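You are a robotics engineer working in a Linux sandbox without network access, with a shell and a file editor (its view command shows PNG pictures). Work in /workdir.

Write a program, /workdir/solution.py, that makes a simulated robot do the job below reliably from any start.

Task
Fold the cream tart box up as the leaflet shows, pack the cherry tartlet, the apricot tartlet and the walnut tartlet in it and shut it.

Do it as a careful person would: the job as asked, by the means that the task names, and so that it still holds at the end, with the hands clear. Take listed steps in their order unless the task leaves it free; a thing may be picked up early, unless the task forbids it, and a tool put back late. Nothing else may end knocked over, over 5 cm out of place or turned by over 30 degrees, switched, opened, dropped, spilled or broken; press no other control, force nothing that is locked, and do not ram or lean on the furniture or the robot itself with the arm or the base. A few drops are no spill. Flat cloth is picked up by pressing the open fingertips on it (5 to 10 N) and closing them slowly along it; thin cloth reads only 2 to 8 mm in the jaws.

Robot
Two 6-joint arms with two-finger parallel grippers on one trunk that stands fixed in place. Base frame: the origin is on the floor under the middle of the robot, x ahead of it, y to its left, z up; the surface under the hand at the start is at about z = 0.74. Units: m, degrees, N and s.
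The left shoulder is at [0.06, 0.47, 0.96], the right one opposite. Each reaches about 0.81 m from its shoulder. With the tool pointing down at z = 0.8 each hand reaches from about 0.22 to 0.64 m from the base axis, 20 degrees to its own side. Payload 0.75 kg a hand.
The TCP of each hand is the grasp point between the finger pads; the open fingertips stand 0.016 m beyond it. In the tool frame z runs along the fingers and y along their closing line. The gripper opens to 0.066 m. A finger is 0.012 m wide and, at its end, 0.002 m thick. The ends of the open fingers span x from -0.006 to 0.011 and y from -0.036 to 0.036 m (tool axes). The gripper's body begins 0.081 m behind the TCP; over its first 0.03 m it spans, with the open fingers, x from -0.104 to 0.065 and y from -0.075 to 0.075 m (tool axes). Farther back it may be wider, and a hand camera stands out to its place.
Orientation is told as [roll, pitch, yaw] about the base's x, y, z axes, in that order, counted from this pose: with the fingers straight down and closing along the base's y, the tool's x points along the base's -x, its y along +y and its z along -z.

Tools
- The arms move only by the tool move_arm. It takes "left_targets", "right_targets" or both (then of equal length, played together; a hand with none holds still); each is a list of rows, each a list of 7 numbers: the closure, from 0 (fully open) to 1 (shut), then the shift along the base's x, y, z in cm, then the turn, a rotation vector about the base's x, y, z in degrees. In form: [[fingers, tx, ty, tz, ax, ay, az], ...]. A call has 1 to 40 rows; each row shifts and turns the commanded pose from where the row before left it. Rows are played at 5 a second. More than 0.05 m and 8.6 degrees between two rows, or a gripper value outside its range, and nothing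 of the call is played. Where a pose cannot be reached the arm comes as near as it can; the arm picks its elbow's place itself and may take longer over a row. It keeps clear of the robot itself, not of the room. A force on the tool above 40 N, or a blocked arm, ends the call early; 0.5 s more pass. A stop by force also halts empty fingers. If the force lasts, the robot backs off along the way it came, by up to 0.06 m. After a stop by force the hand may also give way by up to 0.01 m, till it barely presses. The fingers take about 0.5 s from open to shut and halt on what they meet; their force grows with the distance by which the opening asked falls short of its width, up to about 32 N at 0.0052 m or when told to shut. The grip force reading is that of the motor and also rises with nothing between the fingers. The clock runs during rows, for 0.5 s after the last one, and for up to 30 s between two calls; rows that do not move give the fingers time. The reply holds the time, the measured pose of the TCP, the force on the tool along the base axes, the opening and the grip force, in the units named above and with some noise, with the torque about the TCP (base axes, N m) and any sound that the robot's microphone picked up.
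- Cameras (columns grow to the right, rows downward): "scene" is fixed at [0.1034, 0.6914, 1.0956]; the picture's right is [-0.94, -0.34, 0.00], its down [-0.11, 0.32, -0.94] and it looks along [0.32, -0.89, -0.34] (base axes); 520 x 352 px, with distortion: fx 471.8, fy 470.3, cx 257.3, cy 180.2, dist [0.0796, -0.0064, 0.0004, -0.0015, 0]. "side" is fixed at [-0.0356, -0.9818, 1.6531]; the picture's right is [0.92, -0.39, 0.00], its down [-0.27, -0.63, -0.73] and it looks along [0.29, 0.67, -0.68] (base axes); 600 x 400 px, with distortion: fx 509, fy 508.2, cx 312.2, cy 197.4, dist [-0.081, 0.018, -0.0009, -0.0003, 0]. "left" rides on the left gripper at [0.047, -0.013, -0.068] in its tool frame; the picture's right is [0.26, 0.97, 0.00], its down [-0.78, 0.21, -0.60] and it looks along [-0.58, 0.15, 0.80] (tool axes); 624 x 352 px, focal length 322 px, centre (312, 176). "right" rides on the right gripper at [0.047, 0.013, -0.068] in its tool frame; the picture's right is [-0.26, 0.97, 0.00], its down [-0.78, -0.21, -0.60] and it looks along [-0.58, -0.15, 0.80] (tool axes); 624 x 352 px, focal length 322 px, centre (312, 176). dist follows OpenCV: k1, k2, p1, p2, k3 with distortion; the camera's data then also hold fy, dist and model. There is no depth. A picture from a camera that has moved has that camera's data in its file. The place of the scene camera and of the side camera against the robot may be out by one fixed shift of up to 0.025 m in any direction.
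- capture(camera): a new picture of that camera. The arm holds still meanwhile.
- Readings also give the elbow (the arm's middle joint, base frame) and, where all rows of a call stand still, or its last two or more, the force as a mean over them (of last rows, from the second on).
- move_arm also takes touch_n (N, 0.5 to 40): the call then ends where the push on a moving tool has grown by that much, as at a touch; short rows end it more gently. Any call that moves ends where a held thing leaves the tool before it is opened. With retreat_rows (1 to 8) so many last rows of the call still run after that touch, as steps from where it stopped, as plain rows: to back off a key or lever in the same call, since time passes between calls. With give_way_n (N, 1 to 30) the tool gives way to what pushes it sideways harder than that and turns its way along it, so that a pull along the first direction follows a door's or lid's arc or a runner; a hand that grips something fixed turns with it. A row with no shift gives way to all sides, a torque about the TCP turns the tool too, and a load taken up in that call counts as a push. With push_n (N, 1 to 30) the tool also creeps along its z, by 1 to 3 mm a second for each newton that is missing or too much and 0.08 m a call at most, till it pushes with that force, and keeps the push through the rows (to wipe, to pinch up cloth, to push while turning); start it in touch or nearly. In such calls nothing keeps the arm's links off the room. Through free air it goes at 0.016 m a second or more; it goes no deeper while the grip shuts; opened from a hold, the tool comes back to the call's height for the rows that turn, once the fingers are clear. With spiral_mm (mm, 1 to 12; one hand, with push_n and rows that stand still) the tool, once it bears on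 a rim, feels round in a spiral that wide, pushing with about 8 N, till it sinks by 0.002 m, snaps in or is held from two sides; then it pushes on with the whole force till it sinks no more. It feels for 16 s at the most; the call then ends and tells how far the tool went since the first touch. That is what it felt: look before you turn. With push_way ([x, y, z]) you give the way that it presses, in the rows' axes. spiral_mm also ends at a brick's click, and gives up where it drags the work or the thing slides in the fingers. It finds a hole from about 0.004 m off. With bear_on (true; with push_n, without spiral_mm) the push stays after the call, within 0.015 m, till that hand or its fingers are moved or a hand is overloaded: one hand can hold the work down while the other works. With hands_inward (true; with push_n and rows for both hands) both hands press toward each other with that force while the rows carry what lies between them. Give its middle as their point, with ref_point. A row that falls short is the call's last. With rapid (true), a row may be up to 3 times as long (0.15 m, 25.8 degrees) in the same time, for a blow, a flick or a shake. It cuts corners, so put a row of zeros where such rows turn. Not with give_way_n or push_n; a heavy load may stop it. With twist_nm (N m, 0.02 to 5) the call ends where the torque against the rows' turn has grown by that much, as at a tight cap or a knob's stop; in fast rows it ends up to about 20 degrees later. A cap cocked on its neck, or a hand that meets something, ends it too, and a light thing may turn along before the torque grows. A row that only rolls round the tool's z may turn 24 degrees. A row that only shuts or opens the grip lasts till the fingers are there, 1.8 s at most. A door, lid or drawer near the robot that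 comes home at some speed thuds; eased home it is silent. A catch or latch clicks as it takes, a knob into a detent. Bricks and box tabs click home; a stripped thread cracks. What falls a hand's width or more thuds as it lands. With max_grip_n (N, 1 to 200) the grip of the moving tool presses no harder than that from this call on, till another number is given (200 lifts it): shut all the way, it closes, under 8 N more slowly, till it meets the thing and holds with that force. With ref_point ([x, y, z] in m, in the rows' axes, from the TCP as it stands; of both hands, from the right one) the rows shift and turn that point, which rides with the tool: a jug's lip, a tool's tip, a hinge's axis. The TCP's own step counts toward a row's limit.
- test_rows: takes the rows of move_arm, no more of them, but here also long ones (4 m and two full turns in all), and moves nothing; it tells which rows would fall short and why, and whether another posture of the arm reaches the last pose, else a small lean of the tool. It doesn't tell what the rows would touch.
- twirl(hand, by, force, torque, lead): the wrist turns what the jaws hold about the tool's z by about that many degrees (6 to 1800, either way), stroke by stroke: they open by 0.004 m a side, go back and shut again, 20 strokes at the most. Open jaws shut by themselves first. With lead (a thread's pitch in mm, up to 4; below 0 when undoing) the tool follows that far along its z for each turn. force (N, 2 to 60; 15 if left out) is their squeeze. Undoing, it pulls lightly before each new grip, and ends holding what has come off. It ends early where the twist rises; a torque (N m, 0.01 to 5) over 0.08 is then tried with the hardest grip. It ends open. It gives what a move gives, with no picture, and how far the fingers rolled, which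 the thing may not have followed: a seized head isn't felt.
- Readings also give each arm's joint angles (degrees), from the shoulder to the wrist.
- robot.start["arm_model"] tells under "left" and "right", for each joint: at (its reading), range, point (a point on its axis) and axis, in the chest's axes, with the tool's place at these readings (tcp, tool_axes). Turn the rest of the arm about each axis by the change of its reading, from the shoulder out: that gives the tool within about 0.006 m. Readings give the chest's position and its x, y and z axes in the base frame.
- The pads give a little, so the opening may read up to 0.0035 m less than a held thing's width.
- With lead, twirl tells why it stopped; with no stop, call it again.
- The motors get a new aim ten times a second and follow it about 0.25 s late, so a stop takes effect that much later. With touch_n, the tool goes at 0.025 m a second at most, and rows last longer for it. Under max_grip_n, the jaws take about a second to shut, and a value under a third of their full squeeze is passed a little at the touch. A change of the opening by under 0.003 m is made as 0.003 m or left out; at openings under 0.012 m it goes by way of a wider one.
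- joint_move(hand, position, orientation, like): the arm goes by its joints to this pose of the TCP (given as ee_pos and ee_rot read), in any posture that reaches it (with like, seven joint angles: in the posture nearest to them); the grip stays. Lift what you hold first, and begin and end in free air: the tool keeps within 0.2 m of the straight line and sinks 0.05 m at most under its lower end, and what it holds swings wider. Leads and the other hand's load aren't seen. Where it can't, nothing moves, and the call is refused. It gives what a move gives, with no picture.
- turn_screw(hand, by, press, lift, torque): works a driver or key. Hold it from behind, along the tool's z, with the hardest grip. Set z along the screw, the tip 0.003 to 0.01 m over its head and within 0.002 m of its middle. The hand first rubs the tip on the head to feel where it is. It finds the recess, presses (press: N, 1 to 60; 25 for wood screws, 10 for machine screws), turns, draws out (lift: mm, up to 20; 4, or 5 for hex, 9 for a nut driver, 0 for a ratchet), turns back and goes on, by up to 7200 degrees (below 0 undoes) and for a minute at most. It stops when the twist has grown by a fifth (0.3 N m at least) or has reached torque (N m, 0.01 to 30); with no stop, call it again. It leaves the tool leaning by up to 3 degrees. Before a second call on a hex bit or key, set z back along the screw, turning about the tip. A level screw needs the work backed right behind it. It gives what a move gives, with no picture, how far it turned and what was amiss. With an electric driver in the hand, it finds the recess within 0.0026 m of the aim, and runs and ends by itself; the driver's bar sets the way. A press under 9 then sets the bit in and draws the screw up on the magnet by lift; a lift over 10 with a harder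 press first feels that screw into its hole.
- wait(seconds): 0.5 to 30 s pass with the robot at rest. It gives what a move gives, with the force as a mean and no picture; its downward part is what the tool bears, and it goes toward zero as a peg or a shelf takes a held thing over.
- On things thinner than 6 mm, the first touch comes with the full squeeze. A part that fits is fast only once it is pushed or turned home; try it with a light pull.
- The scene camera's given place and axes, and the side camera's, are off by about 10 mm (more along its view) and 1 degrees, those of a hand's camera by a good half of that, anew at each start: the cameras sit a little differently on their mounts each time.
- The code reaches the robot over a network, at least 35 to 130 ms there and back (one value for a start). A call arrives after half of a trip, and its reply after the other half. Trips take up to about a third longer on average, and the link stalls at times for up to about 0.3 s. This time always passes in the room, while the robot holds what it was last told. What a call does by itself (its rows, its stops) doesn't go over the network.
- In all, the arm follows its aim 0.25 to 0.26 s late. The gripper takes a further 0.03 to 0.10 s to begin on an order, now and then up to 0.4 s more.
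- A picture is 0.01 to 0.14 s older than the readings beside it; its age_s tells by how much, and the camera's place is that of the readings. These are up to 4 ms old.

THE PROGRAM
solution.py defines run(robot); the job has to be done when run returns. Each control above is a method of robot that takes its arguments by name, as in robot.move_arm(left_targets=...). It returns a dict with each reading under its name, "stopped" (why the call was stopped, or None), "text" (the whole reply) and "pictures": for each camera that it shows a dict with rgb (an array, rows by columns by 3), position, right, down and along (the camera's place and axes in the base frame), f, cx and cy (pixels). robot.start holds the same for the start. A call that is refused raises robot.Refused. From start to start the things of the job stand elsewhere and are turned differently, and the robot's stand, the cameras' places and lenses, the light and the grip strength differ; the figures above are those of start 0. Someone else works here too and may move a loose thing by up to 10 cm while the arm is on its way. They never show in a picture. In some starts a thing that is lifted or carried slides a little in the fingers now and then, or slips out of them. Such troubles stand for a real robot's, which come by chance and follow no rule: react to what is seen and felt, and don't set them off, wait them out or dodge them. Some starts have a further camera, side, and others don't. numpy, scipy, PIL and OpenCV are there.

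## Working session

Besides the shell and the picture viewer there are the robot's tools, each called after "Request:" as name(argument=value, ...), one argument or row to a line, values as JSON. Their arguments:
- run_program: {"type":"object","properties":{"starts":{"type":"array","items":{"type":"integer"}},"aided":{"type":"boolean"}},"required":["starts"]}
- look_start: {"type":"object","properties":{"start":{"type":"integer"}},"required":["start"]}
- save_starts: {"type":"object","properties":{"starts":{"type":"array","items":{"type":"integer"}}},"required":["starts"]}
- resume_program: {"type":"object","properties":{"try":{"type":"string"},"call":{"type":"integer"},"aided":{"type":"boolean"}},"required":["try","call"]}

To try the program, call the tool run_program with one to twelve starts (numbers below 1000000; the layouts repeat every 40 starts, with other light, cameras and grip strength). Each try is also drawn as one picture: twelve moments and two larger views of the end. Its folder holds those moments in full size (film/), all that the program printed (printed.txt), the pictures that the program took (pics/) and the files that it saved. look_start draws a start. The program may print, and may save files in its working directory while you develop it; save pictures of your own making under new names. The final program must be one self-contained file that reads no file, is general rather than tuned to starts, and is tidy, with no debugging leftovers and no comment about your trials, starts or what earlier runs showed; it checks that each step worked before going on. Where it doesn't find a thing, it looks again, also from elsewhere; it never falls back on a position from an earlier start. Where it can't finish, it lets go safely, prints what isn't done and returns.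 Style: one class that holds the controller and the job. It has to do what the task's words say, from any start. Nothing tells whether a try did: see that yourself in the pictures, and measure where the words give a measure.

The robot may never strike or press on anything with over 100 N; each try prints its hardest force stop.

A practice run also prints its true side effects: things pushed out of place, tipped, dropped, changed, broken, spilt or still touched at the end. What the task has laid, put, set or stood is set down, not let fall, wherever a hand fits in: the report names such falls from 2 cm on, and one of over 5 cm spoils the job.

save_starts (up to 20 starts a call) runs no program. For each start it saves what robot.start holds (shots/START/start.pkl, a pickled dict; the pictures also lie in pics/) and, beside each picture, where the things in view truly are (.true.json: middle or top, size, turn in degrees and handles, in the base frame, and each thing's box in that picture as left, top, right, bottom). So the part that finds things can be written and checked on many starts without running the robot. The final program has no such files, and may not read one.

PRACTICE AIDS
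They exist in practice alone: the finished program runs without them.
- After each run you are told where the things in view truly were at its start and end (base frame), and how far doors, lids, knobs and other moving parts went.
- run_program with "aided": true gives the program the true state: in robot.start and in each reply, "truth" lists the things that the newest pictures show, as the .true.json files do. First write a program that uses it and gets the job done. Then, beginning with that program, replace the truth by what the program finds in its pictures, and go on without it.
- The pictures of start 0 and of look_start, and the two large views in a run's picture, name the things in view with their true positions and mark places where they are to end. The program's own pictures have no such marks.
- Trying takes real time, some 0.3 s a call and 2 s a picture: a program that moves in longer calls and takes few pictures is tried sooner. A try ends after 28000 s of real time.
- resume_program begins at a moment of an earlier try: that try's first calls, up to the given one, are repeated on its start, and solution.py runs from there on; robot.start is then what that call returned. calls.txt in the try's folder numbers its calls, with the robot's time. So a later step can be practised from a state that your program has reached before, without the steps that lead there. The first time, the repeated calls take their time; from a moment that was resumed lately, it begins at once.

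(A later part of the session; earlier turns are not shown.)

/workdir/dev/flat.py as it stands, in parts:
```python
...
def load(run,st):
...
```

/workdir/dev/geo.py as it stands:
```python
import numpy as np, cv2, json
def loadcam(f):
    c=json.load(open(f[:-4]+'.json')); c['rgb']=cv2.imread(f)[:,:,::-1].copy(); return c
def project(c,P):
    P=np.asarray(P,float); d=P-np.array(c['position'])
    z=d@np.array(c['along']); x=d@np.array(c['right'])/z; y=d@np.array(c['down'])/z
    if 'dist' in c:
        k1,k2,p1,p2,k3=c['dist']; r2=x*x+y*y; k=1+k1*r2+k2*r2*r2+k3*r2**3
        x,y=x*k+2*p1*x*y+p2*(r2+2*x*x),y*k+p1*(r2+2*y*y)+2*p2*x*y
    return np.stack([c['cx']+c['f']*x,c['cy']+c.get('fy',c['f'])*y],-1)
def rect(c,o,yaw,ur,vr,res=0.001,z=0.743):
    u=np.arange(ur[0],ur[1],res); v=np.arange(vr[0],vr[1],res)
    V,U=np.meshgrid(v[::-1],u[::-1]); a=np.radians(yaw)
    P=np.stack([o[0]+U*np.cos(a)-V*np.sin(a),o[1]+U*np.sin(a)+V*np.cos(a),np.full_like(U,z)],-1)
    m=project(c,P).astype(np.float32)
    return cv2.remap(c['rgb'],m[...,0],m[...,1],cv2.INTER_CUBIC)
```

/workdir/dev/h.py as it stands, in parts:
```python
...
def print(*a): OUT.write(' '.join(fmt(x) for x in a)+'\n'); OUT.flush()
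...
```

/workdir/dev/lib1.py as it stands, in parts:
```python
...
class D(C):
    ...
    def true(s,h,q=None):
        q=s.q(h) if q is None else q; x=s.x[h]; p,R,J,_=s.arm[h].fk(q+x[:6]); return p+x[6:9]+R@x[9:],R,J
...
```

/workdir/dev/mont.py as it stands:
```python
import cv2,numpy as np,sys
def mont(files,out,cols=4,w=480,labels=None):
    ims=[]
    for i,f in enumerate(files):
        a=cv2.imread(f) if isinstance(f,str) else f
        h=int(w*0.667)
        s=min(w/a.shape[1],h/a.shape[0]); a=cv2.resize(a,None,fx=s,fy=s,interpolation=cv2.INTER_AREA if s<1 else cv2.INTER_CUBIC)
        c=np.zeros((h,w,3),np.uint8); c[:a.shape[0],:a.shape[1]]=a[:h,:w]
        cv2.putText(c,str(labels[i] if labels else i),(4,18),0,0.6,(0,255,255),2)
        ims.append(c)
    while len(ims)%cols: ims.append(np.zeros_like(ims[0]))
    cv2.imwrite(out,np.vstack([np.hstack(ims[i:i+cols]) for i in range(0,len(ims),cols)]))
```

```bash
cd /workdir; cat dev/h.py dev/e8.py dev/flat.py dev/fing.py; ls runs
```

```text
import pickle
OUT=open('out.txt','w')
def fmt(x): return '['+' '.join('%g'%(round(v,3)+0) for v in x.ravel())+']' if isinstance(x,np.ndarray) else str(x)
def print(*a): OUT.write(' '.join(fmt(x) for x in a)+'\n'); OUT.flush()
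class Dev(Packer):
    def __init__(s,robot,state=None):
        s.log=[]; s.n=0; s.T={}; s.quiet=False
        if state: s.__dict__.update(pickle.loads(state)); s.robot=robot; s.log=[]
        else:
            Packer.__init__(s,robot); s.mount={}; s.P={h:np.diag(np.array([.015,.008,.008,.05,.035,.04]+[.004]*3+[.001]*3)**2) for h in HANDS}
        s.note(robot.start,'start',{})
        if not state: s.ref=s.frame()
    def note(s,L,name,kw):
        for t in L.get('truth',[]): s.T[t['name'].replace('cream tart box ','')]=t
        s.log.append(dict(n=s.n,name=name,kw=kw,L={k:v for k,v in L.items() if k!='pictures'}))
    def call(s,name,**kw):
        L=Packer.call(s,name,**kw); s.n+=1; s.note(L,name,kw); return L
    def mark(s):
        d={k:v for k,v in s.__dict__.items() if k not in('robot','log')}; d['last']={k:v for k,v in s.last.items() if k not in('pictures','truth')}
        pickle.dump(d,open(f'state{s.n}.pkl','wb')); print('MARK',s.n)
    def save(s): pickle.dump(s.log,open('log.pkl','wb')); s.mark()
    def cap(s,cam): return s.call('capture',camera=cam)['pictures'][cam]
    def ang(s): return {k:t['now'] for k,t in s.T.items() if 'now' in t and abs(t['now'])>0.9}
    def frame(s):
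        T=s.T; b=T['cream tart box']; y0=b['yaw']-180; y0=(y0+180)%360-180
        if 'front wall' in T and 'back wall' in T:
            d=np.array(T['front wall']['pivot'])-T['back wall']['pivot']; y=np.degrees(np.arctan2(-d[0],d[1]))
            if abs(y-y0)<0.8: y0=(y+y0)/2
        return np.array([*b['centre'][:2],0.74]),turn(Z,y0)
    def look(s,h):
        rgb=s.cap(h)['rgb']; o,B=s.frame(); first=h not in s.mount
        if first: s.mount[h]=fit_fingers(rgb,h)[0]
        ct,Rt=fcam(h,s.mount[h]); p,R=s.true_pose(h); p=p-R@TIP; M=fmask(h,s.mount[h],s.gap(h)); P,N,_=outline()
        cc,RR=B.T@(p+R@ct-o),B.T@R@Rt
        if first: cc,RR=coarse(rgb,cc,RR,M,P,N)
        cc,RR,e,ok,Q,H=fit_pose(rgb,cc,RR,M,P,N,(15,10,6,4,2,2))
        Rm=B@RR@Rt.T; pm=o+B@cc-Rm@ct; Bb=np.kron(np.eye(2),B); cov=np.linalg.inv(Bb@H@Bb.T+np.eye(6))+np.diag([0.8e-3]*3+[0.003]*3)**2
        x=s.state[ARM_STATE[h]]
        A=np.c_[s.forward(h,s.joints(h)+x[:6])[2],np.eye(6)[:,:3],np.vstack([R,np.zeros((3,3))])]; r=np.r_[pm-p,to_vector(Rm@R.T)]
        K=s.P[h]@A.T@np.linalg.inv(A@s.P[h]@A.T+cov); x+=K@r; s.P[h]=s.P[h]-K@A@s.P[h]; s.arms[h].aim=None
        print('look',h,round(e,2),ok.sum(),(r*[1e3,1e3,1e3,57,57,57]).round(1))
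    def rep(s,h,tag=''):
        L=s.last; b=s.T.get('cream tart box',{}); o,B=s.ref; p,R=s.true_pose(h); w=s.arms[h].aim or s.pose(p,R)
        snd=L['text'][L['text'].find('sound'):].split('\n')[0] if 'sound' in L['text'] else ''
        print(s.n,tag,h[0],(1000*B.T@(p-o)).round(0),'e',(1000*B.T@(p-w.tip)).round(1),np.degrees(B.T@to_vector(R@w.axes.T)).round(0),'F',(B.T@L[h+'_contact_force']).round(0),'g',round(1000*s.gap(h),1),L[h+'_grasp_force'],L['stopped'] or ('REACH' if 'out of reach' in L['text'] else ''),snd,'|',(1e3*B.T@(np.array(b['centre'])-o)).round(0),b.get('yaw'),b.get('tilt') or '',' '.join(''.join(w[0] for w in k.split())+'=%.0f'%v for k,v in s.ang().items()))
    def go(s,h,*way,tag='',**kw):
        r=s.move({h:list(way)},**kw)
        if not s.quiet: s.rep(h,tag)
        return r
    def bp(s,u,v,z): o,B=s.ref; return o+B@np.array([u,v,z])/1e3
    def bR(s,yaw,ru=0,rv=0): B=s.ref[1]; return B@turn(X,ru)@turn(Y,rv)@tool_axes([0,0,yaw])
    def P_(s,u,v,z,yaw=0,ru=0,rv=0,gap=None,f=(0,0,0),n=1,side=0,w=None):
        R=s.bR(yaw,ru,rv); w=gap if w is None else w
        return s.pose(s.bp(u,v,z)-(side*w/2e3*R[:,1] if side else 0),R,None if gap is None else gap/1e3,s.ref[1]@np.array(f,float),n)
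    def adopt(s,n):
        s.last=s.robot.start; s.n=n; s.ref=s.frame()
        for h in HANDS: s.anchor(h,np.zeros(6)); s.arms[h].closure=float(np.clip(1-s.gap(h)/OPEN,0,1)); s.arms[h].doubt*=4
    def th(s,name): return s.T[name]['now']
class Hinge:
    """r outward, z up (mm from the hinge at table level), lean>0 inward"""
    def __init__(s,c,h,at,out,yaw):
        s.c=c; s.h=h; s.at=np.array(at,float); s.out=np.array([*out,0.]); s.yaw=yaw
    def pose(s,r,z,lean,w,gap='w',f=(0,0),n=1,ref=1,along=0):
        # (r,z): tip of the outer (ref=1) or inner (ref=-1) finger at opening w
        c=s.c; B=c.ref[1]; ax=np.cross(s.out,Z); R=B@turn(ax,lean)@tool_axes([0,0,s.yaw]); t=np.radians(lean)
        r,z=r-ref*w/2*np.cos(t),z-ref*w/2*np.sin(t); g=w if gap=='w' else gap
        return c.pose(c.bp(*(np.r_[s.at,0]+r*s.out+z*Z+along*ax)),R,None if g is None else g/1e3,B@(f[0]*s.out+f[1]*Z),n)
    def jack(s,th,lean,L,d,gap=0,f=(0,0),n=1):
        t,p=np.radians([th,lean]); E=np.array([L*np.cos(t)+1.5*np.sin(t),1.5+L*np.sin(t)-1.5*np.cos(t)])
        tip=E-d*np.array([-np.sin(p),np.cos(p)])-0.1*d*np.array([np.cos(p),np.sin(p)]); a=t-p
        w=max(2,d/np.tan(a)+3/np.sin(a)-0.1*d); return s.pose(*tip,lean,w,gap=w if gap=='w' else gap,f=f,n=n)
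def run(robot):
    c=Dev(robot); P=c.P_; k=dict(hold=1,free=True)
    h='right'; c.go('left',c.pose([0.3,0.38,1.0],tool_axes([0,0,0])),**k)
    c.go(h,P(-30,-100,220,0,0,25),**k); c.look(h)
    c.go(h,P(0,-60,170,90,-15),**k); c.look(h)
    c.go(h,P(-80,0,90,90),**k); c.look(h)
    for p in((-80,0,60),(-80,0,70),(-70,0,70),(-70,-10,65),(-75,-10,65),(-75,-10,62),(-60,-250,200)): c.go(h,P(*p,90),**k)
    h='left'
    c.go(h,P(0,130,220,-90,-10),**k); c.look(h)
    c.go(h,P(-60,100,170,0,-25),**k); c.look(h)
    c.go(h,P(0,120,90,-90,-30),**k); c.look(h); c.mark()
    c.go(h,P(30,60,40,0,-35,gap=0),P(30,60,12,0,-35,n=3),**k); c.settle(h); c.rep(h)
    c.go(h,P(30,60,3,0,-35,n=2),P(30,60,3,0,-35,f=(0,0,-12),n=2),hold=1); c.cap('side'); c.mark()
    h='right'; c.ref=c.frame()
    def Q(u,z,lean=-5,v=-30,**k): return P(u,v,z,90,0,lean,gap=66,side=1,**k)
    c.go(h,Q(-156,80,v=-100),Q(-156,35),Q(-156,8,n=3),**k); c.mark()
    c.go(h,Q(-156,0,f=(0,0,-2),n=3),hold=1)
    c.go(h,Q(-148,0,f=(1,0,-2),n=2),Q(-148,0,f=(6,0,-1),n=3),hold=1); c.mark()
    for th in(5,10,20,30,40):
        t=np.radians(th); c.go(h,Q(-97.5-50.4*np.cos(t)-1.5*np.sin(t),1.5+50.4*np.sin(t)-1.5*np.cos(t),f=(6*np.cos(t)-2*np.sin(t),0,-6*np.sin(t)*0+1),n=2))
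    for u in(-125,-115,-105,-98): c.go(h,Q(u,32,n=2),hold=1)
    c.cap(h);c.cap('side')
    c.go(h,Q(-150,32,n=4),hold=2)
    for u in(-85,-75,-65,-55):
        c.go(h,Q(u,30,n=4),hold=2); c.go(h,Q(-135,30,n=3),hold=2)
    c.call('wait',seconds=20); c.rep(h); c.cap('side')
    c.save()
from fing import *
import json,glob
from geo import loadcam
FM=np.array([0.0091,0.016,-0.0004,0.0161,-0.363,0.1005,0.003,0.2057,0.4218])
def fcam(h,x): c,R=nominal(h); return c+x[:3],Rot.from_rotvec(x[3:]).as_matrix()@R
def fit_fingers(rgb,h):
    g=np.sqrt(rgb.astype(np.float32).mean(2)); gb=cv2.GaussianBlur(g,(0,0),1.2); c0,R=nominal(h); P,_,_=samples(FM); p,n=geom(FM,c0,R)
    x=np.zeros(3)
    for rng,st,k in((15,1.5,4),(2,0.5,2)):
        G=x+np.stack(np.meshgrid(*[np.arange(-rng,rng+.01,st)*1e-3]*3),-1).reshape(-1,3)
        pp=proj(P[None]-G[:,None],c0,R); sc=np.clip(samp(gb,pp+k*n)-samp(gb,pp-k*n),-1,2.5).mean(1); x=G[np.argmax(sc)]
    x=np.r_[x,0,0,0]; W=np.array([1/5e-3]*3+[1/0.007]*3)*0.7
    for rng in(4,2,1.5):
        p,n=geom(FM,*fcam(h,x)); o,st=search(g,p,n,rng); w=np.clip((st-0.7)/1.5,0,1); q=p+o[:,None]*n
        f=lambda x:(lambda pn:((q-pn[0])*pn[1]).sum(1)*w)(geom(FM,*fcam(h,x)))
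        x=least_squares(lambda x:np.r_[f(x),x*W],x,x_scale=1e-3,loss='soft_l1',f_scale=0.3,max_nfev=10).x
    return x,np.median(np.abs(f(x)))
HALF=[(0,194.9),(37,194.9),(38,197.9),(71,197.9),(72,194.9),(92.2,194.9),(94.2,141.6),(97.7,141.6),(97.7,91.6),(99.8,91.6),(99.8,147),(136,147),(146,128.5),(146,88.4),(147.9,88.4),(147.9,-89),(146,-89),(146,-126.5),(135.5,-145.9),(100,-145.9),(100,-90),(97.5,-90),(97.5,-142.8),(93.2,-142.8),(93.2,-148),(101,-149.7),(111.5,-157.5),(122.6,-170.6),(135,-193),(135,-291.5),(93.5,-307.8),(93.5,-314.7),(88,-314.7),(77,-356.7),(0,-356.7)]
SLOT=[(35.5,82.7),(35.5,86.6),(71,86.6),(71,82.7),(35.5,82.7)]
def outline(H=HALF,S=SLOT,step=5):
    P=[];N=[];I=[]
    for j,poly in enumerate((H,S)):
        poly=np.array(poly,float)
        for i,(a,b) in enumerate(zip(poly[:-1],poly[1:])):
            L=np.linalg.norm(b-a)
            if L<6: continue
            t=(b-a)/L; n=np.array([-t[1],t[0]])*(1 if j==0 else -1); k=int(np.ceil((L-3)/step))
            for s in (np.arange(k)+0.5)/k*(L-3)+1.5:
                for sg in(1,-1): P.append([*((a+s*t)*[sg,1]),3]); N.append([*(n*[sg,1]),0]); I.append(j*100+i)
    return np.array(P)/1e3,np.array(N),np.array(I)
def fmask(h,x,gap):
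    c,R=fcam(h,x); M=np.zeros((352,624),np.uint8)
    for sg in(-1,1):
        pts=[]
        for dz in(0,0.062):
            for X in(-0.0004-0.40*dz,0.0091+0.25*dz):
                for Y in(0.08*dz,0.003+0.45*dz): pts.append([X,sg*(gap/2+Y),0.016-dz])
        cv2.fillConvexPoly(M,cv2.convexHull(proj(np.array(pts),c,R).astype(np.int32)),1)
    return cv2.dilate(M,np.ones((7,7),np.uint8))
def fit_pose(rgb,c,R,M,P,N,rngs=(25,18,12,7,4,2,2)):
    # camera pose (box frame)
    g=np.log(rgb[...,2].astype(np.float32)+0.3*rgb[...,1]+10); g=cv2.GaussianBlur(g,(0,0),0.6); x=np.zeros(6)
    def cam(x): D=Rot.from_rotvec(x[3:]).as_matrix(); piv=c+R[:,2]*0.09; return piv+x[:3]+D@(c-piv),D@R
    W=np.array([1/6e-3]*3+[1/0.05]*3)
    for rng in rngs:
        cc,RR=cam(x); p=proj(P,cc,RR); T=np.cross(N,[0,0,1]); t=proj(P+1e-4*T,cc,RR)-p; t/=np.linalg.norm(t,axis=1)[:,None]; n=np.stack([t[:,1],-t[:,0]],1)
        n*=np.sign(((proj(P+1e-4*N,cc,RR)-p)*n).sum(1))[:,None]
        ok=((P-cc)@RR[:,2]>0.03)&(p[:,0]>4)&(p[:,0]<620)&(p[:,1]>4)&(p[:,1]<348)
        o,st=search(g,p,-n,rng); q=p-o[:,None]*n
        ok&=(q[:,0]>2)&(q[:,0]<622)&(q[:,1]>2)&(q[:,1]<350)&(samp(M.astype(np.float32),q[:,None])[:,0]<0.1)&(samp(M.astype(np.float32),p[:,None])[:,0]<0.1)&(st>0.12)
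        f=lambda x:((q-proj(P,*cam(x)))*n).sum(1)[ok]
        r=least_squares(lambda x:np.r_[f(x),x*W],x,x_scale=1e-3,loss='cauchy',f_scale=max(0.4,rng/6),max_nfev=12); x=r.x
    cc,RR=cam(x); d=np.c_[(q-[CX,CY])/F,np.ones(len(q))]@RR.T; Q=cc+d*((0.003-cc[2])/d[:,2])[:,None]
    J=r.jac; cov=np.linalg.inv(J.T@J)*0.25
    return cc,RR,np.median(np.abs(f(x))),ok,Q,(J[:-6].T@J[:-6]/0.25)
def load(run,st):
    log=pickle.load(open(run+'/log.pkl','rb')); ps=json.load(open('dev/poses.json'))[str(st%40)]
    o=np.array([*ps['c'],0.74]); B=rot([0,0,1],ps['yaw']); out=[]
    fs={h:sorted(glob.glob(run+f'/pics/*_{h}.png'))[1:] for h in HANDS}; last=None
    for e in log[1:]:
        if e['name']=='capture' and e['kw']['camera'] in HANDS:
            h=e['kw']['camera']; out.append(dict(h=h,f=fs[h].pop(0),L=last['L'],prev=prev,e=last))
        elif e['name']=='move_arm': prev=last; last=e
    return log[0]['L'],o,B,out

def coarse(rgb,c,R,M,P,N):
    g=np.log(rgb[...,2].astype(np.float32)+0.3*rgb[...,1]+10); g=cv2.GaussianBlur(g,(0,0),2); Mf=cv2.dilate(M,np.ones((9,9),np.uint8)).astype(np.float32)
    piv=c+R[:,2]*0.09; best=(-1e9,)
    a=np.radians(np.arange(-8,8.1,1.33)); G=Rot.from_rotvec(np.stack(np.meshgrid(a,a,a),-1).reshape(-1,3)).as_matrix()
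    P=P[::2];N=N[::2]
    cs=piv+G@(c-piv); Rs=G@R
    def pr(P):
        d=np.einsum('kni,kij->knj',P[None]-cs[:,None],Rs); return np.stack([CX+F*d[...,0]/np.abs(d[...,2]),CY+F*d[...,1]/np.abs(d[...,2])],-1)
    p=pr(P); n=pr(P+1e-3*N)-p; n/=np.linalg.norm(n,axis=-1,keepdims=True)
    ok=(p[...,0]>0)&(p[...,0]<624)&(p[...,1]>0)&(p[...,1]<352)&(samp(Mf,p)<0.1)
    sc=(np.clip(samp(g,p-5*n)-samp(g,p+5*n),-0.4,0.4)*ok).sum(1); k=np.argmax(sc)
    return cs[k],Rs[k]
import sys;sys.path.insert(0,'/workdir/dev')
from lib0 import *
from scipy.optimize import least_squares
F=322.3;CX,CY=312,176
def nominal(h):
    sg=1 if h=='right' else -1
    r=np.array([-0.2565*sg,0.9665,0]); a=np.array([-0.5765,-0.153*sg,0.8025]); r/=np.linalg.norm(r); a-=r*(a@r); a/=np.linalg.norm(a)
    return np.array([0.0478,0.0135*sg,-0.068]),np.array([r,np.cross(a,r),a]).T
def proj(P,c,R):
    d=(P-c)@R; return np.stack([CX+F*d[...,0]/d[...,2],CY+F*d[...,1]/d[...,2]],-1)
def back(px,c,R,y):
    d=R@np.array([(px[0]-CX)/F,(px[1]-CY)/F,1]); return c+d*(y-c[1])/d[1]
def segs(m,gap=0.066):
    # m: xa,za,xb,zb, far slope x,y, near offset y, near slope x,y
    xa,za,xb,zb,fx,fy,ny,nx,nyy=m; out=[]
    for sg in(-1,1):
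        y=sg*gap/2
        A=np.array([xa,y,za]);B=np.array([xb,y,zb]);A2=A+[0,sg*ny,0]
        out+=[(A,B,sg),(B,B+0.035*np.array([fx,sg*fy,-1]),sg),(A2+0.03*np.array([nx,sg*nyy,-1]),A2,sg)]
    return out
def samples(m,gap=0.066):
    P=[];T=[];S=[]
    for k,(a,b,sg) in enumerate(segs(m,gap)):
        n=8 if k%3==0 else 16
        for t in np.linspace(0.15,0.85,n) if k%3==0 else np.linspace(0.05,0.95,n): P.append(a+t*(b-a));T.append((b-a)/np.linalg.norm(b-a));S.append(sg)
    return np.array(P),np.array(T),np.array(S)
def geom(m,c,R):
    P,T,S=samples(m); p=proj(P,c,R); t=proj(P+1e-4*T,c,R)-p; t/=np.linalg.norm(t,axis=1)[:,None]
    return p,np.stack([t[:,1],-t[:,0]],1)*-S[:,None]
def samp(img,p): return cv2.remap(img,p[...,0].astype(np.float32),p[...,1].astype(np.float32),cv2.INTER_LINEAR,borderMode=cv2.BORDER_REPLICATE)
def search(img,p,n,rng):
    o=np.arange(-rng-1.5,rng+1.6,0.5); v=samp(img,p[:,None]+o[None,:,None]*n[:,None])
    d=v[:,4:]-v[:,:-4]; o=o[2:-2]; k=np.argmax(d[:,1:-1],1)+1; i=np.arange(len(p))
    a,b,c=d[i,k-1],d[i,k],d[i,k+1]
    return o[k]+0.5*np.clip(0.5*(a-c)/np.minimum(a-2*b+c,-1e-6),-1,1),b
if __name__=='__main__':
    c,R=nominal('right')
    for px,y in(((198.5,151),-.033),((212.5,176.5),-.033),((426.5,94),.033),((427.5,126.5),.033),((185,330),-.033),((545,330),.033)): print(1000*back(px,c,R,y))
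    m=np.array([0.0035,0.016,-0.006,0.016,-0.3,0,0.001,0.3,0.3])
    data=[]
    for h in HANDS:
        for s in range(40):
            d=pickle.load(open(f'shots/{s}/start.pkl','rb')); g=np.sqrt(d['pictures'][h]['rgb'].astype(np.float32).mean(2)); data.append([h,s,g,np.zeros(6)])
    def cam(h,x): c,R=nominal(h); return c+x[:3],Rot.from_rotvec(x[3:]).as_matrix()@R
    # first model from one picture
    L={0:[(198.5,151),(212.5,176.5)],1:[(212.5,176.5),(185,330)],2:[(198.5,151),(20,257)],3:[(426.5,94),(427.5,126.5)],4:[(427.5,126.5),(545,330)],5:[(430,92.5),(620,112)]}
    def r0(x):
        m=np.r_[x[0],0.016,x[1],0.016,x[2],0,x[3:6]]; c,R=cam('right',np.r_[x[6:9],0,0,0]); r=[]
        for k,(a,b,sg) in enumerate(segs(m)):
            pa,pb=proj(a,c,R),proj(b,c,R); t=(pb-pa)/np.linalg.norm(pb-pa)
            r+=[(np.array(q)-pa)@[t[1],-t[0]] for q in L[k]]
        return np.r_[r,x[6:9]*100]
    x=least_squares(r0,[0.005,-0.006,-0.3,0.001,0.3,0.3,0,0,0],x_scale=[1e-3,1e-3,.1,1e-3,.1,.1,1e-3,1e-3,1e-3]); print(x.x,x.fun.round(1)); x=x.x
    m=np.r_[x[0],0.016,x[1],0.016,x[2],0,x[3:6]]
    for D in data:
        h,s,g,_=D; gb=cv2.GaussianBlur(g,(0,0),1.5); best=(-1e9,)
        c0,R=nominal(h); P,_,_=samples(m); p,n=geom(m,c0,R)
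        G=np.stack(np.meshgrid(*[np.arange(-8,8.1,1)*1e-3]*3),-1).reshape(-1,3)
        pp=proj(P[None]-G[:,None],c0,R); sc=np.clip(samp(gb,pp+3*n)-samp(gb,pp-3*n),-1,2.5).mean(1)
        D[3]=np.r_[G[np.argmax(sc)],0,0,0]; D.append(sc.max())
    W=np.array([1/3e-3]*3+[1/0.008]*3)*0.7
    for it,rng in enumerate((6,3,2,2)):
        obs=[]
        for D in data:
            p,n=geom(m,*cam(D[0],D[3])); o,st=search(D[2],p,n,rng); w=np.clip((st-0.7)/1.5,0,1); q=p+o[:,None]*n
            f=lambda x,m=m,q=q,w=w,h=D[0]:(lambda pn:((q-pn[0])*pn[1]).sum(1)*w)(geom(m,*cam(h,x)))
            r=least_squares(lambda x:np.r_[f(x),x*W],D[3],x_scale=1e-3,loss='soft_l1',f_scale=0.5,max_nfev=8); D[3]=r.x
            J=np.array([(f(r.x+1e-6*e)-f(r.x))/1e-6 for e in np.eye(6)]).T
            Jm=np.array([(f(r.x,m+1e-6*e)-f(r.x))/1e-6 for e in np.eye(9)]).T
            obs.append((f(r.x),J,Jm,r.x))
        H=np.zeros((9,9));b=np.zeros(9)
        for r,J,Jm,x in obs:
            w=1/(1+(r/0.5)**2); A=J.T@(J*w[:,None])+np.diag(W**2); Bm=J.T@(Jm*w[:,None]); gx=J.T@(w*r)+W**2*x
            H+=Jm.T@(Jm*w[:,None])-Bm.T@np.linalg.solve(A,Bm); b+=Jm.T@(w*r)-Bm.T@np.linalg.solve(A,gx)
        H+=np.diag([1e4,1e5,1e4,1e5,1,1,1e4,1,1]); m=m-np.linalg.solve(H,b); print(m, np.median([np.median(np.abs(o[0])) for o in obs]))
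    for h in HANDS:
        X=np.array([D[3] for D in data if D[0]==h]); X=X*[1e3,1e3,1e3,57.3,57.3,57.3]; print(h,X.mean(0),X.std(0),np.abs(X).max(0))
    print(np.round([D[4] for D in data],1))
    ims=[]
    for D in [data[k] for k in (2,5,8,42,45,48)]:
        im=cv2.imread(f'shots/{D[1]}/pics/000_{D[0]}.png'); im=cv2.resize((255*(im/255.)**0.6).astype(np.uint8),None,fx=3,fy=3)
        p,n=geom(m,*cam(D[0],D[3]))
        for a in p: cv2.circle(im,tuple(int(v) for v in (a+0.5)*3),2,(0,0,255),-1)
        ims.append(im[180:660,450:1410])
    cv2.imwrite('v/a.png',np.vstack([np.hstack([ims[i],ims[i+3]]) for i in range(3)]))
003_start8
004_start19
004_start6
004_start8
005_start8
006_start8
007_start8
008_start8
009_start8
010_start8
011_start8
012_start8
013_start8
014_start27
014_start6
014_start8
015_start8
016_start8
017_start8
018_start8
019_start8
020_start8
021_start8
022_start8
023_start8
024_start8
025_start8
026_start8
027_start8
028_start8
029_start8
030_start8
031_start8
```

View /workdir/start0/pics/000_side.png

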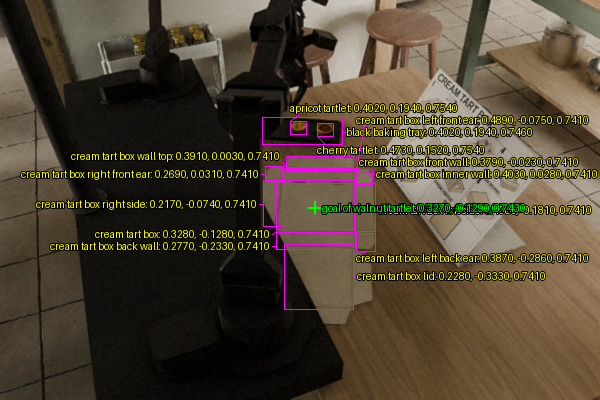

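View /workdir/start0/pics/000_scene.png

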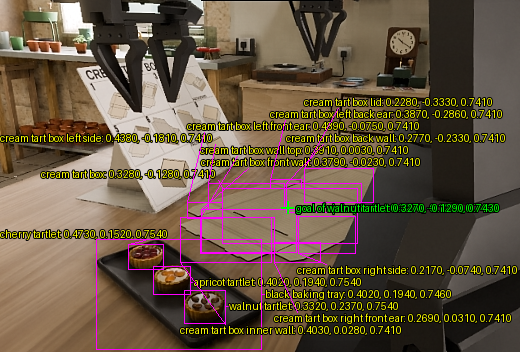

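```bash
cd /workdir; cat runs/031_start8/out.txt; echo ----; cat runs/028_start8/out.txt; cat dev/e12.py; echo ---; cat runs/029_start8/out.txt; cat dev/e13.py; echo; cat runs/030_start8/out.txt; cat dev/e14.py; cat dev/lib0.py | head -80
```

```text
PEEK 22 [0.391 -0.061] -10.7 
25  r [124 -52 4] e [0 -2 4] F [5 4 11] g 40.9 7   | [-3 -1 0]  
MARK 26
----
26  r [112 -118 3] e [2.5 -0.8 2.6] [0 0 0] F [0 -1 29] g 65.4 0.0   | [0 0 2] 169.0  
27  r [113 -118 4] e [1.4 -1.2 1.5] [0 0 0] F [6 5 17] g 61.2 16.0   | [0 0 2] 169.0  ls=1
28  r [111 -122 3] e [-0.9 -4.9 -2.5] [0 1 -1] F [7 5 14] g 43.5 17.1   | [-8 -1 2] 168.0  ls=3
29  r [107 -124 6] e [3.5 -7.2 -1.3] [0 1 -2] F [9 6 14] g 43.3 19.6   | [-11 -1 2] 167.0  ls=8
30  r [104 -125 7] e [1.8 -8.1 -1.3] [0 1 -3] F [10 4 14] g 43.3 19.3   | [-11 0 2] 167.0  ls=13
31  r [104 -126 10] e [2.1 -9 -1.6] [1 1 -3] F [8 4 15] g 43.3 19.2   | [-9 1 2] 166.0  ls=19 lbe=-1
32  r [102 -126 12] e [1.9 -9.2 -1.4] [1 2 -4] F [6 3 18] g 43.3 19.3   | [-8 3 2] 165.0  ls=27 lbe=-2
33  r [101 -126 16] e [2.3 -8.6 -0.7] [1 2 -3] F [1 -3 31] g 43.3 19.4   | [-9 2 2] 165.0  ls=35 lbe=-2
34  r [100 -126 18] e [3.1 -8.8 -0.1] [2 2 -3] F [0 -6 35] g 43.1 18.9   | [-9 2 2] 165.0  ls=41 lbe=-3
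36  r [109 -120 28] e [3.5 -3.2 1.9] [1 1 -1] F [-2 -3 0] g 65.5 0.1   | [-9 6 3] 166.0 1 bw=-4 ls=24 lbe=-3 l=4
37  r [62 -150 113] e [2.2 0.2 2.6] [0 0 0] F [-1 0 -4] g 65.5 0.1   | [-22 1 2] 168.0  ls=18 lbe=1
MARK 38
def run(robot):
    c=Dev(robot,STATE); P=c.P_; k=dict(hold=1,free=True); h='right'
    v=-117
    def I(u,lean,w,gap=None,press=26,n=1): return P(u,v,3,90,0,-lean,gap=gap,w=w,side=1,f=(0,0,-press),n=n)
    u0=143-66
    c.go(h,I(u0,-4,66,n=2),hold=1)
    c.go(h,I(u0+1,-3,65,gap=63,n=2),I(u0+3,-2,63,gap=60,n=2),I(u0+4,-1,62,gap=56,n=2),hold=1,max_grip_n=22)
    w=1000*c.gap(h); u0=143-w
    for lean in(5,10,15,22,30,38,45):
        c.go(h,I(u0,lean,1000*c.gap(h),gap=0,n=2),hold=1)
        if c.gap(h)<0.035: break
    c.cap(h)
    c.go(h,I(u0,45,66,gap=66,press=5,n=3),hold=2)
    c.go(h,P(60,-150,110,90,0,-10),**k); c.cap(h)
    c.save()
---
39  r [119 -55 13] e [-3.3 -5.2 -5.9] [-1 1 0] F [-6 -7 1] g 65.5 0.2   | [0 0 2] 168.0  ls=18 lbe=1
43  r [124 -47 9] e [2.2 2.9 4.5] [0 0 0] F [-3 -4 0] g 65.5 0.1   | [0 0 2] 168.0  ls=18 lbe=1
44  r [124 -49 6] e [-0.8 1.2 2.4] [0 0 0] F [-5 -6 1] g 35.5 0.2   | [0 0 2] 168.0  ls=18 lbe=1
MARK 44
45  r [127 -47 17] e [0.3 3 7.7] [1 0 0] F [5 7 1] g 20.3 14.7   | [1 0 1] 168.0  ls=33 lbe=1
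46  r [125 -48 24] e [-0.9 2.3 4.5] [1 0 0] F [5 7 1] g 14.3 20.3   | [1 0 1] 168.0  ls=45 lbe=1
47  r [119 -45 36] e [-1.6 5.1 8.2] [1 0 0] F [4 6 2] g 5.9 23.6   | [8 3 1] 169.0  ls=71 lbe=1
48  r [109 -49 38] e [0.3 1 3.2] [1 0 0] F [5 8 -1] g 4.4 18.3   | [6 -1 2] 168.0  ls=82 lbe=1
49  r [94 -49 39] e [-1 1.3 1.5] [0 0 0] F [4 6 -3] g 2.1 33.5   | [3 0 2] 168.0  ls=99 lbe=1
50  r [82 -49 36] e [0.3 0.6 2.2] [1 0 0] F [2 6 -2] g 1.9 32.8   | [1 -1 3] 168.0 1 ls=116 lbe=1
51  r [74 -49 30] e [0.1 1.2 1.3] [0 0 0] F [-1 2 2] g 1.9 33.4   | [1 0 3] 168.0 1 ls=133
MARK 53
54 REL r [103 -50 32] e [0.6 0.1 2.2] [0 0 0] F [-5 -6 1] g 60.4 0.1   | [-20 -1 2] 169.0  ls=66
MARK 54
def run(robot):
    c=Dev(robot,STATE); P=c.P_; k=dict(hold=1,free=True); h='right'; c.ref=c.frame()
    H=Hinge(c,h,(97.5,-50),(1,0),90); th=c.th('left side'); L=50.4; d=L*np.sin(np.radians(th))-1
    c.go(h,H.pose(57,40,-8,66),H.pose(57,14,-8,66,n=2),**k); c.settle(h)
    c.go(h,H.pose(57,0,-8,66,n=3),hold=1)
    c.go(h,H.jack(th,-8,L,d,gap='w',n=4),hold=1,max_grip_n=25); c.mark()
    for t,l in((25,-6),(40,-3),(55,0),(75,5),(95,12),(115,28),(130,45)): c.go(h,H.jack(t,l,L,d,n=2))
    c.cap(h); c.cap('side'); c.mark()
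    def rel():
        c.go(h,H.pose(0,38,20,50,ref=0,n=5),H.pose(5,30,0,60,ref=0,n=3),hold=3,tag='REL')
    rel(); c.save()

54 held r [74 -49 30] e [-0.4 1 1.4] [0 0 0] F [0 1 2] g 1.9 32.6   | [1 0 3] 168.0 1 ls=133
55 REL r [103 -49 38] e [0.6 0.7 0.6] [0 0 0] F [-6 -7 1] g 39.7 0.0   | [5 -2 2] 169.0  ls=79
56 later r [103 -49 38] e [0.6 0.7 0.6] [0 0 0] F [-6 -7 1] g 39.7 0.0   | [5 -2 2] 169.0  ls=79
57  r [72 -49 29] e [-1.2 1.3 1.1] [0 0 0] F [0 2 2] g 1.7 33.1   | [-3 3 3] 169.0 1 ls=133
58 held r [72 -49 30] e [-0.8 0.8 1.3] [0 0 0] F [1 1 2] g 1.7 32.9   | [-3 3 3] 169.0 1 ls=133
59 REL r [103 -50 39] e [0.1 0.5 1.9] [0 0 0] F [-4 -4 0] g 39.7 0.1   | [3 1 2] 169.0  ls=79
60 later r [103 -50 39] e [0.1 0.5 1.9] [0 0 0] F [-3 -4 1] g 39.7 0.1   | [3 1 2] 169.0  ls=79
61  r [73 -48 30] e [-0.4 1.6 1.3] [0 0 0] F [1 2 2] g 1.7 33.3   | [1 2 2] 168.0  ls=134
63 held r [73 -50 30] e [0.3 0.4 1.3] [0 0 0] F [0 2 2] g 1.7 32.7   | [1 1 1] 168.0  ls=134
64 REL r [102 -49 39] e [-0.6 1.2 1.9] [0 0 0] F [-6 -7 2] g 39.7 0.1   | [4 1 2] 169.0  ls=80
65 later r [102 -49 39] e [-0.6 1.2 1.9] [0 0 0] F [-5 -7 1] g 39.7 0.0   | [4 1 2] 169.0  ls=80
MARK 65
def run(robot):
    c=Dev(robot,STATE); P=c.P_; k=dict(hold=1,free=True); h='right'
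    H=Hinge(c,h,(97.5,-50),(1,0),90); L=50.4; d=14
    for T in(10,30,60):
        for t in range(0,T,30): c.call('wait',seconds=min(30,T))
        c.rep(h,'held')
        c.go(h,H.jack(110,20,L,d,n=3),H.jack(82,0,L,d,n=3),H.jack(82,0,L,d,gap=40,n=2),hold=3,tag='REL')
        c.call('wait',seconds=15); c.rep(h,'later')
        if T<60: c.go(h,H.jack(82,0,L,d,n=3),H.jack(110,20,L,d,n=4),H.jack(132,45,L,d,n=4))
    c.save()
import numpy as np, cv2, time, pickle
from scipy.spatial.transform import Rotation as Rot
np.set_printoptions(suppress=True,linewidth=200,precision=4)
R0=np.diag([-1.,1,-1])
HANDS=('left','right')
def rpy(r): return Rot.from_euler('xyz',r,degrees=True).as_matrix()@R0
def rot(axis,deg): return Rot.from_rotvec(np.radians(deg)*np.asarray(axis,float)/np.linalg.norm(axis)).as_matrix()
def rvec(R): return Rot.from_matrix(R).as_rotvec()
JI=[0,1,3,4,5,6]
class Arm:
    def __init__(s,m,chest=(0,0,0.96)):
        s.at=np.radians(np.array(m['at'])[JI]); s.lim=np.radians(np.array(m['range'])[JI])
        s.pt=np.array(m['point'])[JI]+chest; s.ax=np.array(m['axis'])[JI]; s.ax/=np.linalg.norm(s.ax,axis=1)[:,None]
        s.tcp=np.array(m['tcp'])+chest; s.R=Rot.from_matrix(np.array(m['tool_axes']).T).as_matrix()
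    def fk(s,q):
        Rs=Rot.from_rotvec(s.ax*(q-s.at)[:,None]).as_matrix()
        R=np.eye(3); t=np.zeros(3); P=np.zeros((6,3)); A=np.zeros((6,3))
        for i in range(6):
            P[i]=R@s.pt[i]+t; A[i]=R@s.ax[i]
            t=t+R@(s.pt[i]-Rs[i]@s.pt[i]); R=R@Rs[i]
        p=R@s.tcp+t
        return p,R@s.R,np.vstack([np.cross(A,p-P).T,A.T]),P
    def ik(s,p,R,q,n=40):
        q=q.copy(); W=np.array([1,1,1,.2,.2,.2])
        for i in range(n):
            a,B,J,_=s.fk(q); e=np.r_[p-a,rvec(R@B.T)]*W
            if np.linalg.norm(e)<1e-5: break
            J=J*W[:,None]; d=np.linalg.solve(J.T@J+1e-5*np.eye(6),J.T@e)
            q=np.clip(q+d*min(1,0.4/np.abs(d).max()),s.lim[:,0],s.lim[:,1])
        return q,np.linalg.norm(e)
class C:
    def __init__(s,robot):
        s.r=robot; s.last=robot.start; s.log=[]; s.n=0
        s.arm={h:Arm(robot.start['arm_model'][h]) for h in HANDS} if 'arm_model' in robot.start else None
        s.p={h:np.array(s.last[h+'_ee_pos']) for h in HANDS}
        s.R={h:rpy(s.last[h+'_ee_rot']) for h in HANDS}
        s.g={'left':0,'right':0}; s.T={}; s.note(robot.start,'start',{})
    def note(s,L,name,kw):
        for t in L.get('truth',[]): s.T[t['name'].replace('cream tart box ','')]=t
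        s.log.append(dict(n=s.n,name=name,kw=kw,L={k:v for k,v in L.items() if k!='pictures'},p=dict(s.p),R=dict(s.R),g=dict(s.g)))
    def call(s,name,**kw):
        L=getattr(s.r,name)(**kw); s.n+=1
        if 'clock' in L: s.last=L
        s.note(L,name,kw); return L
    def save(s): pickle.dump(s.log,open('log.pkl','wb'))
    def q(s,h): return np.radians(np.array(s.last[h+'_joint angles'])[JI])
    def pos(s,h): return np.array(s.last[h+'_ee_pos'])
    def ori(s,h): return rpy(s.last[h+'_ee_rot'])
    def cap(s,cam): return s.call('capture',camera=cam)['pictures'][cam]
    def ang(s): return {k:t['now'] for k,t in s.T.items() if 'now' in t and abs(t['now'])>0.5}
    def box(s):
        b=s.T['cream tart box']; a=np.radians(b['yaw']-180)
        for k,sg in(('front wall',1),('back wall',-1)):
            if k in s.T and 0: pass
        u=np.array([np.cos(a),np.sin(a),0]); return np.array([*b['centre'][:2],0.74]),np.array([u,[-u[1],u[0],0],[0,0,1]]).T
    def rep(s,h,tag=''):
        L=s.last
        b=s.T.get('cream tart box',{})
        print(s.n,tag,h[0],'p',(1000*s.pos(h)).round(1),'err',(1000*(s.pos(h)-s.p[h])).round(1),'rerr',np.degrees(rvec(s.ori(h)@s.R[h].T)).round(1),'F',L[h+'_contact_force'],'gap',round(1000*L[h+'_finger_gap'],1),L[h+'_grasp_force'],L['stopped'] or '',L['clock'],b.get('centre'),b.get('yaw'),b.get('tilt'),s.ang())
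    def path(s,h,poses,hold=0,tag='',**kw):
        rows=[]
        for p,R,g in poses:
            rows.append([float(g),*map(float,100*(p-s.p[h])),*map(float,np.degrees(rvec(R@s.R[h].T)))])
            s.p[h],s.R[h],s.g[h]=np.array(p),R,g
        rows+=[[float(s.g[h]),0,0,0,0,0,0]]*hold
        for i in range(0,len(rows),40):
            L=s.call('move_arm',**{h+'_targets':rows[i:i+40]},**kw)
            if L['stopped']: break
        s.rep(h,tag)
        return L
    def go(s,h,p=None,R=None,g=None,step=0.03,astep=7,n=1,**kw):
        p=s.p[h] if p is None else np.array(p,float); R=s.R[h] if R is None else R; g=s.g[h] if g is None else g
        d=p-s.p[h]; w=rvec(R@s.R[h].T)
        n=max(n,int(np.ceil(max(np.linalg.norm(d)/step,np.degrees(np.linalg.norm(w))/astep))))
        return s.path(h,[(s.p[h]+d*k/n,Rot.from_rotvec(w*k/n).as_matrix()@s.R[h],s.g[h]+(g-s.g[h])*k/n) for k in range(1,n+1)],**kw)
    def reach(s,h,p,R):
        q,e=s.arm[h].ik(np.array(p),R,s.q(h)); return e<1e-4 and q[2]>np.radians(18)
```

```bash
cd /workdir; python3 -c "
import json
d=json.load(open('shots/8/pics/000_side.true.json'))
for t in d['things']: print(t)
"; ls shots/8/pics runs/031_start8 runs/031_start8/pics; cat dev/lay.py; cat dev/lay2.py
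```

```text
{'name': 'cream tart box', 'centre': [0.391, -0.061, 0.741], 'size': [0.195, 0.183, 0.003], 'yaw': 169.0, 'tilt': 0, 'foot_top_z': [0.74, 0.743], 'box': [269, 198, 408, 290]}
{'name': 'cherry tartlet', 'centre': [0.416, 0.274, 0.754], 'size': [0.05, 0.05, 0.019], 'yaw': -110.0, 'tilt': 0, 'foot_top_z': [0.745, 0.764], 'box': [141, 296, 175, 326]}
{'name': 'cream tart box inside', 'top': [0.391, -0.063, 0.743], 'size': [0.168, 0.146], 'yaw': 169.0}
{'name': 'apricot tartlet', 'centre': [0.492, 0.242, 0.754], 'size': [0.05, 0.05, 0.019], 'yaw': -70.0, 'tilt': 0, 'foot_top_z': [0.745, 0.764], 'box': [141, 262, 172, 289]}
{'name': 'walnut tartlet', 'centre': [0.567, 0.21, 0.754], 'size': [0.05, 0.05, 0.019], 'yaw': -30.0, 'tilt': 0, 'foot_top_z': [0.745, 0.764], 'box': [141, 234, 170, 257]}
{'name': 'cream tart box right side', 'centre': [0.271, -0.039, 0.741], 'moves': 'turns', 'axis': [0.18, 0.98, 0.0], 'pivot': [0.295, -0.043, 0.741], 'now': 0.0, 'shut_open': [90.0, 0.0], 'box': [318, 254, 420, 309]}
{'name': 'cream tart box back wall', 'centre': [0.37, -0.176, 0.741], 'moves': 'turns', 'axis': [-0.98, 0.18, 0.0], 'pivot': [0.375, -0.151, 0.741], 'now': -0.0, 'shut_open': [90.0, 0.0], 'box': [351, 191, 431, 254]}
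{'name': 'black baking tray', 'centre': [0.492, 0.242, 0.746], 'size': [0.11, 0.26, 0.012], 'yaw': -110.0, 'tilt': 0, 'foot_top_z': [0.74, 0.752], 'box': [122, 227, 202, 347]}
{'name': 'cream tart box right back ear', 'centre': [0.25, -0.153, 0.741], 'handles': [[0.25, -0.175, 0.741]], 'moves': 'turns', 'axis': [-0.98, 0.18, 0.0], 'pivot': [0.254, -0.125, 0.741], 'now': 0.0, 'shut_open': [90.0, 0.0], 'box': [408, 245, 442, 268]}
{'name': 'cream tart box inner wall', 'centre': [0.423, 0.109, 0.741], 'handles': [[0.426, 0.126, 0.741]], 'moves': 'turns', 'axis': [0.98, -0.18, 0.0], 'pivot': [0.418, 0.085, 0.741], 'now': 0.0, 'shut_open': [90.0, 0.0], 'box': [216, 234, 284, 309]}
{'name': 'cream tart box front wall', 'centre': [0.413, 0.054, 0.741], 'moves': 'turns', 'axis': [0.98, -0.18, 0.0], 'pivot': [0.408, 0.029, 0.741], 'now': -0.0, 'shut_open': [90.0, 0.0], 'box': [243, 224, 317, 301]}
{'name': 'cream tart box right front ear', 'centre': [0.292, 0.077, 0.741], 'handles': [[0.301, 0.098, 0.741]], 'moves': 'turns', 'axis': [0.98, -0.18, 0.0], 'pivot': [0.286, 0.048, 0.741], 'now': -0.0, 'shut_open': [90.0, 0.0], 'box': [286, 290, 332, 317]}
{'name': 'cream tart box left side', 'centre': [0.512, -0.083, 0.741], 'moves': 'turns', 'axis': [-0.18, -0.98, 0.0], 'pivot': [0.487, -0.079, 0.741], 'now': 0.0, 'shut_open': [90.0, 0.0], 'box': [259, 187, 349, 224]}
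{'name': 'cream tart box wall top', 'centre': [0.418, 0.082, 0.741], 'moves': 'turns', 'axis': [0.98, -0.18, 0.0], 'pivot': [0.417, 0.078, 0.741], 'now': -0.0, 'shut_open': [90.0, 0.0], 'box': [241, 233, 288, 300]}
{'name': 'cream tart box left back ear', 'centre': [0.491, -0.198, 0.741], 'handles': [[0.477, -0.217, 0.741]], 'moves': 'turns', 'axis': [-0.98, 0.18, 0.0], 'pivot': [0.496, -0.17, 0.741], 'now': 0.0, 'shut_open': [90.0, 0.0], 'box': [338, 183, 372, 198]}
{'name': 'cream tart box lid', 'centre': [0.35, -0.285, 0.741], 'moves': 'turns', 'axis': [-0.98, 0.18, 0.0], 'pivot': [0.366, -0.2, 0.741], 'now': 0.0, 'shut_open': [90.0, 0.0], 'box': [372, 171, 499, 244]}
runs/031_start8:
calls.txt
film
film.png
log.pkl
out.txt
pics
printed.txt
solution.py
state26.pkl

runs/031_start8/pics:
026_left.json
026_left.png
028_side.json
028_side.png

shots/8/pics:
000_left.json
000_left.png
000_left.true.json
000_right.json
000_right.png
000_right.true.json
000_scene.json
000_scene.png
000_scene.true.json
000_side.json
000_side.png
000_side.true.json
import json,glob,numpy as np,cv2,sys
sys.path.insert(0,'dev')
HALF=[(0,194.9),(37,194.9),(38,197.9),(71,197.9),(72,194.9),(92.2,194.9),(94.2,141.6),(97.7,141.6),(97.7,91.6),(99.8,91.6),(99.8,147),(136,147),(146,128.5),(146,88.4),(147.9,88.4),(147.9,-89),(146,-89),(146,-126.5),(135.5,-145.9),(100,-145.9),(100,-90),(97.5,-90),(97.5,-142.8),(93.2,-142.8),(93.2,-148),(101,-149.7),(111.5,-157.5),(122.6,-170.6),(135,-193),(135,-291.5),(93.5,-307.8),(93.5,-314.7),(88,-314.7),(77,-356.7),(0,-356.7)]
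ps=json.load(open('dev/poses.json')); L={}
names=set()
for s in range(40):
    T={}
    for f in glob.glob(f'shots/{s}/pics/*.true.json'):
        for t in json.load(open(f))['things']: T[t['name']]=t
    names|=set(T); L[s]=T
print([n for n in names if 'tart box' not in n])
def R(a): a=np.radians(a); return np.array([[np.cos(a),-np.sin(a)],[np.sin(a),np.cos(a)]])
ims=[]
for s in range(40):
    im=np.full((260,400,3),255,np.uint8); f=lambda p:np.round(np.c_[200-np.atleast_2d(p)[:,1]*310,255-np.atleast_2d(p)[:,0]*310]).astype(np.int32)
    p=ps[str(s)]; H=np.array(HALF)/1e3; H=np.r_[H,(H*[-1,1])[::-1]]
    cv2.fillPoly(im,[f(H@R(p['yaw']).T+p['c'])],(150,200,220)); cv2.polylines(im,[f(np.array([[-.0975,-.0916],[.0975,-.0916],[.0975,.0916],[-.0975,.0916]])@R(p['yaw']).T+p['c'])],True,(0,0,0))
    for n,t in L[s].items():
        if 'tart box' in n: continue
        if 'tartlet' in n: cv2.circle(im,tuple(f(t['centre'][:2])[0].tolist()),8,(0,0,200),1)
        elif 'size' in t: cv2.polylines(im,[f(np.array([[-1,-1],[1,-1],[1,1],[-1,1]])*np.array(t['size'][:2])/2@R(t['yaw']).T+t.get('centre',t.get('top'))[:2])],True,(200,0,0))
    for sg in(1,-1): cv2.circle(im,tuple(f([0.06,sg*0.47])[0].tolist()),int(0.6*310),(0,160,0),1)
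    cv2.line(im,(0,int(255-.17*310)),(400,int(255-.17*310)),(99,99,99)); cv2.putText(im,str(s),(5,20),0,0.7,(0,0,0),2); ims.append(im)
    if s<3: print([(n,t) for n,t in L[s].items() if 'tart' not in n])
cv2.imwrite('v/a.png',np.vstack([np.hstack(ims[i:i+5]) for i in range(0,40,5)]))
import sys; sys.path.insert(0,'dev')
from geo import *
from mont import mont
ims=[];L=[int(a) for a in sys.argv[1:]]
for s in L:
    c=loadcam(f'shots/{s}/pics/000_side.png'); im=rect(c,(0,0),0,(0.0,0.8),(-0.7,0.5),0.003,0.741)[:,:,::-1].copy(); im=(255*(im/255.)**0.7).astype(np.uint8)
    for x in np.arange(0.1,0.8,0.1): cv2.line(im,(0,int((0.8-x)/0.003)),(12,int((0.8-x)/0.003)),(0,0,255))
    cv2.line(im,(0,int(0.62/0.003)),(400,int(0.62/0.003)),(0,255,0)); ims.append(im)
mont(ims,'v/a.png',4,400,[str(s) for s in L])
```

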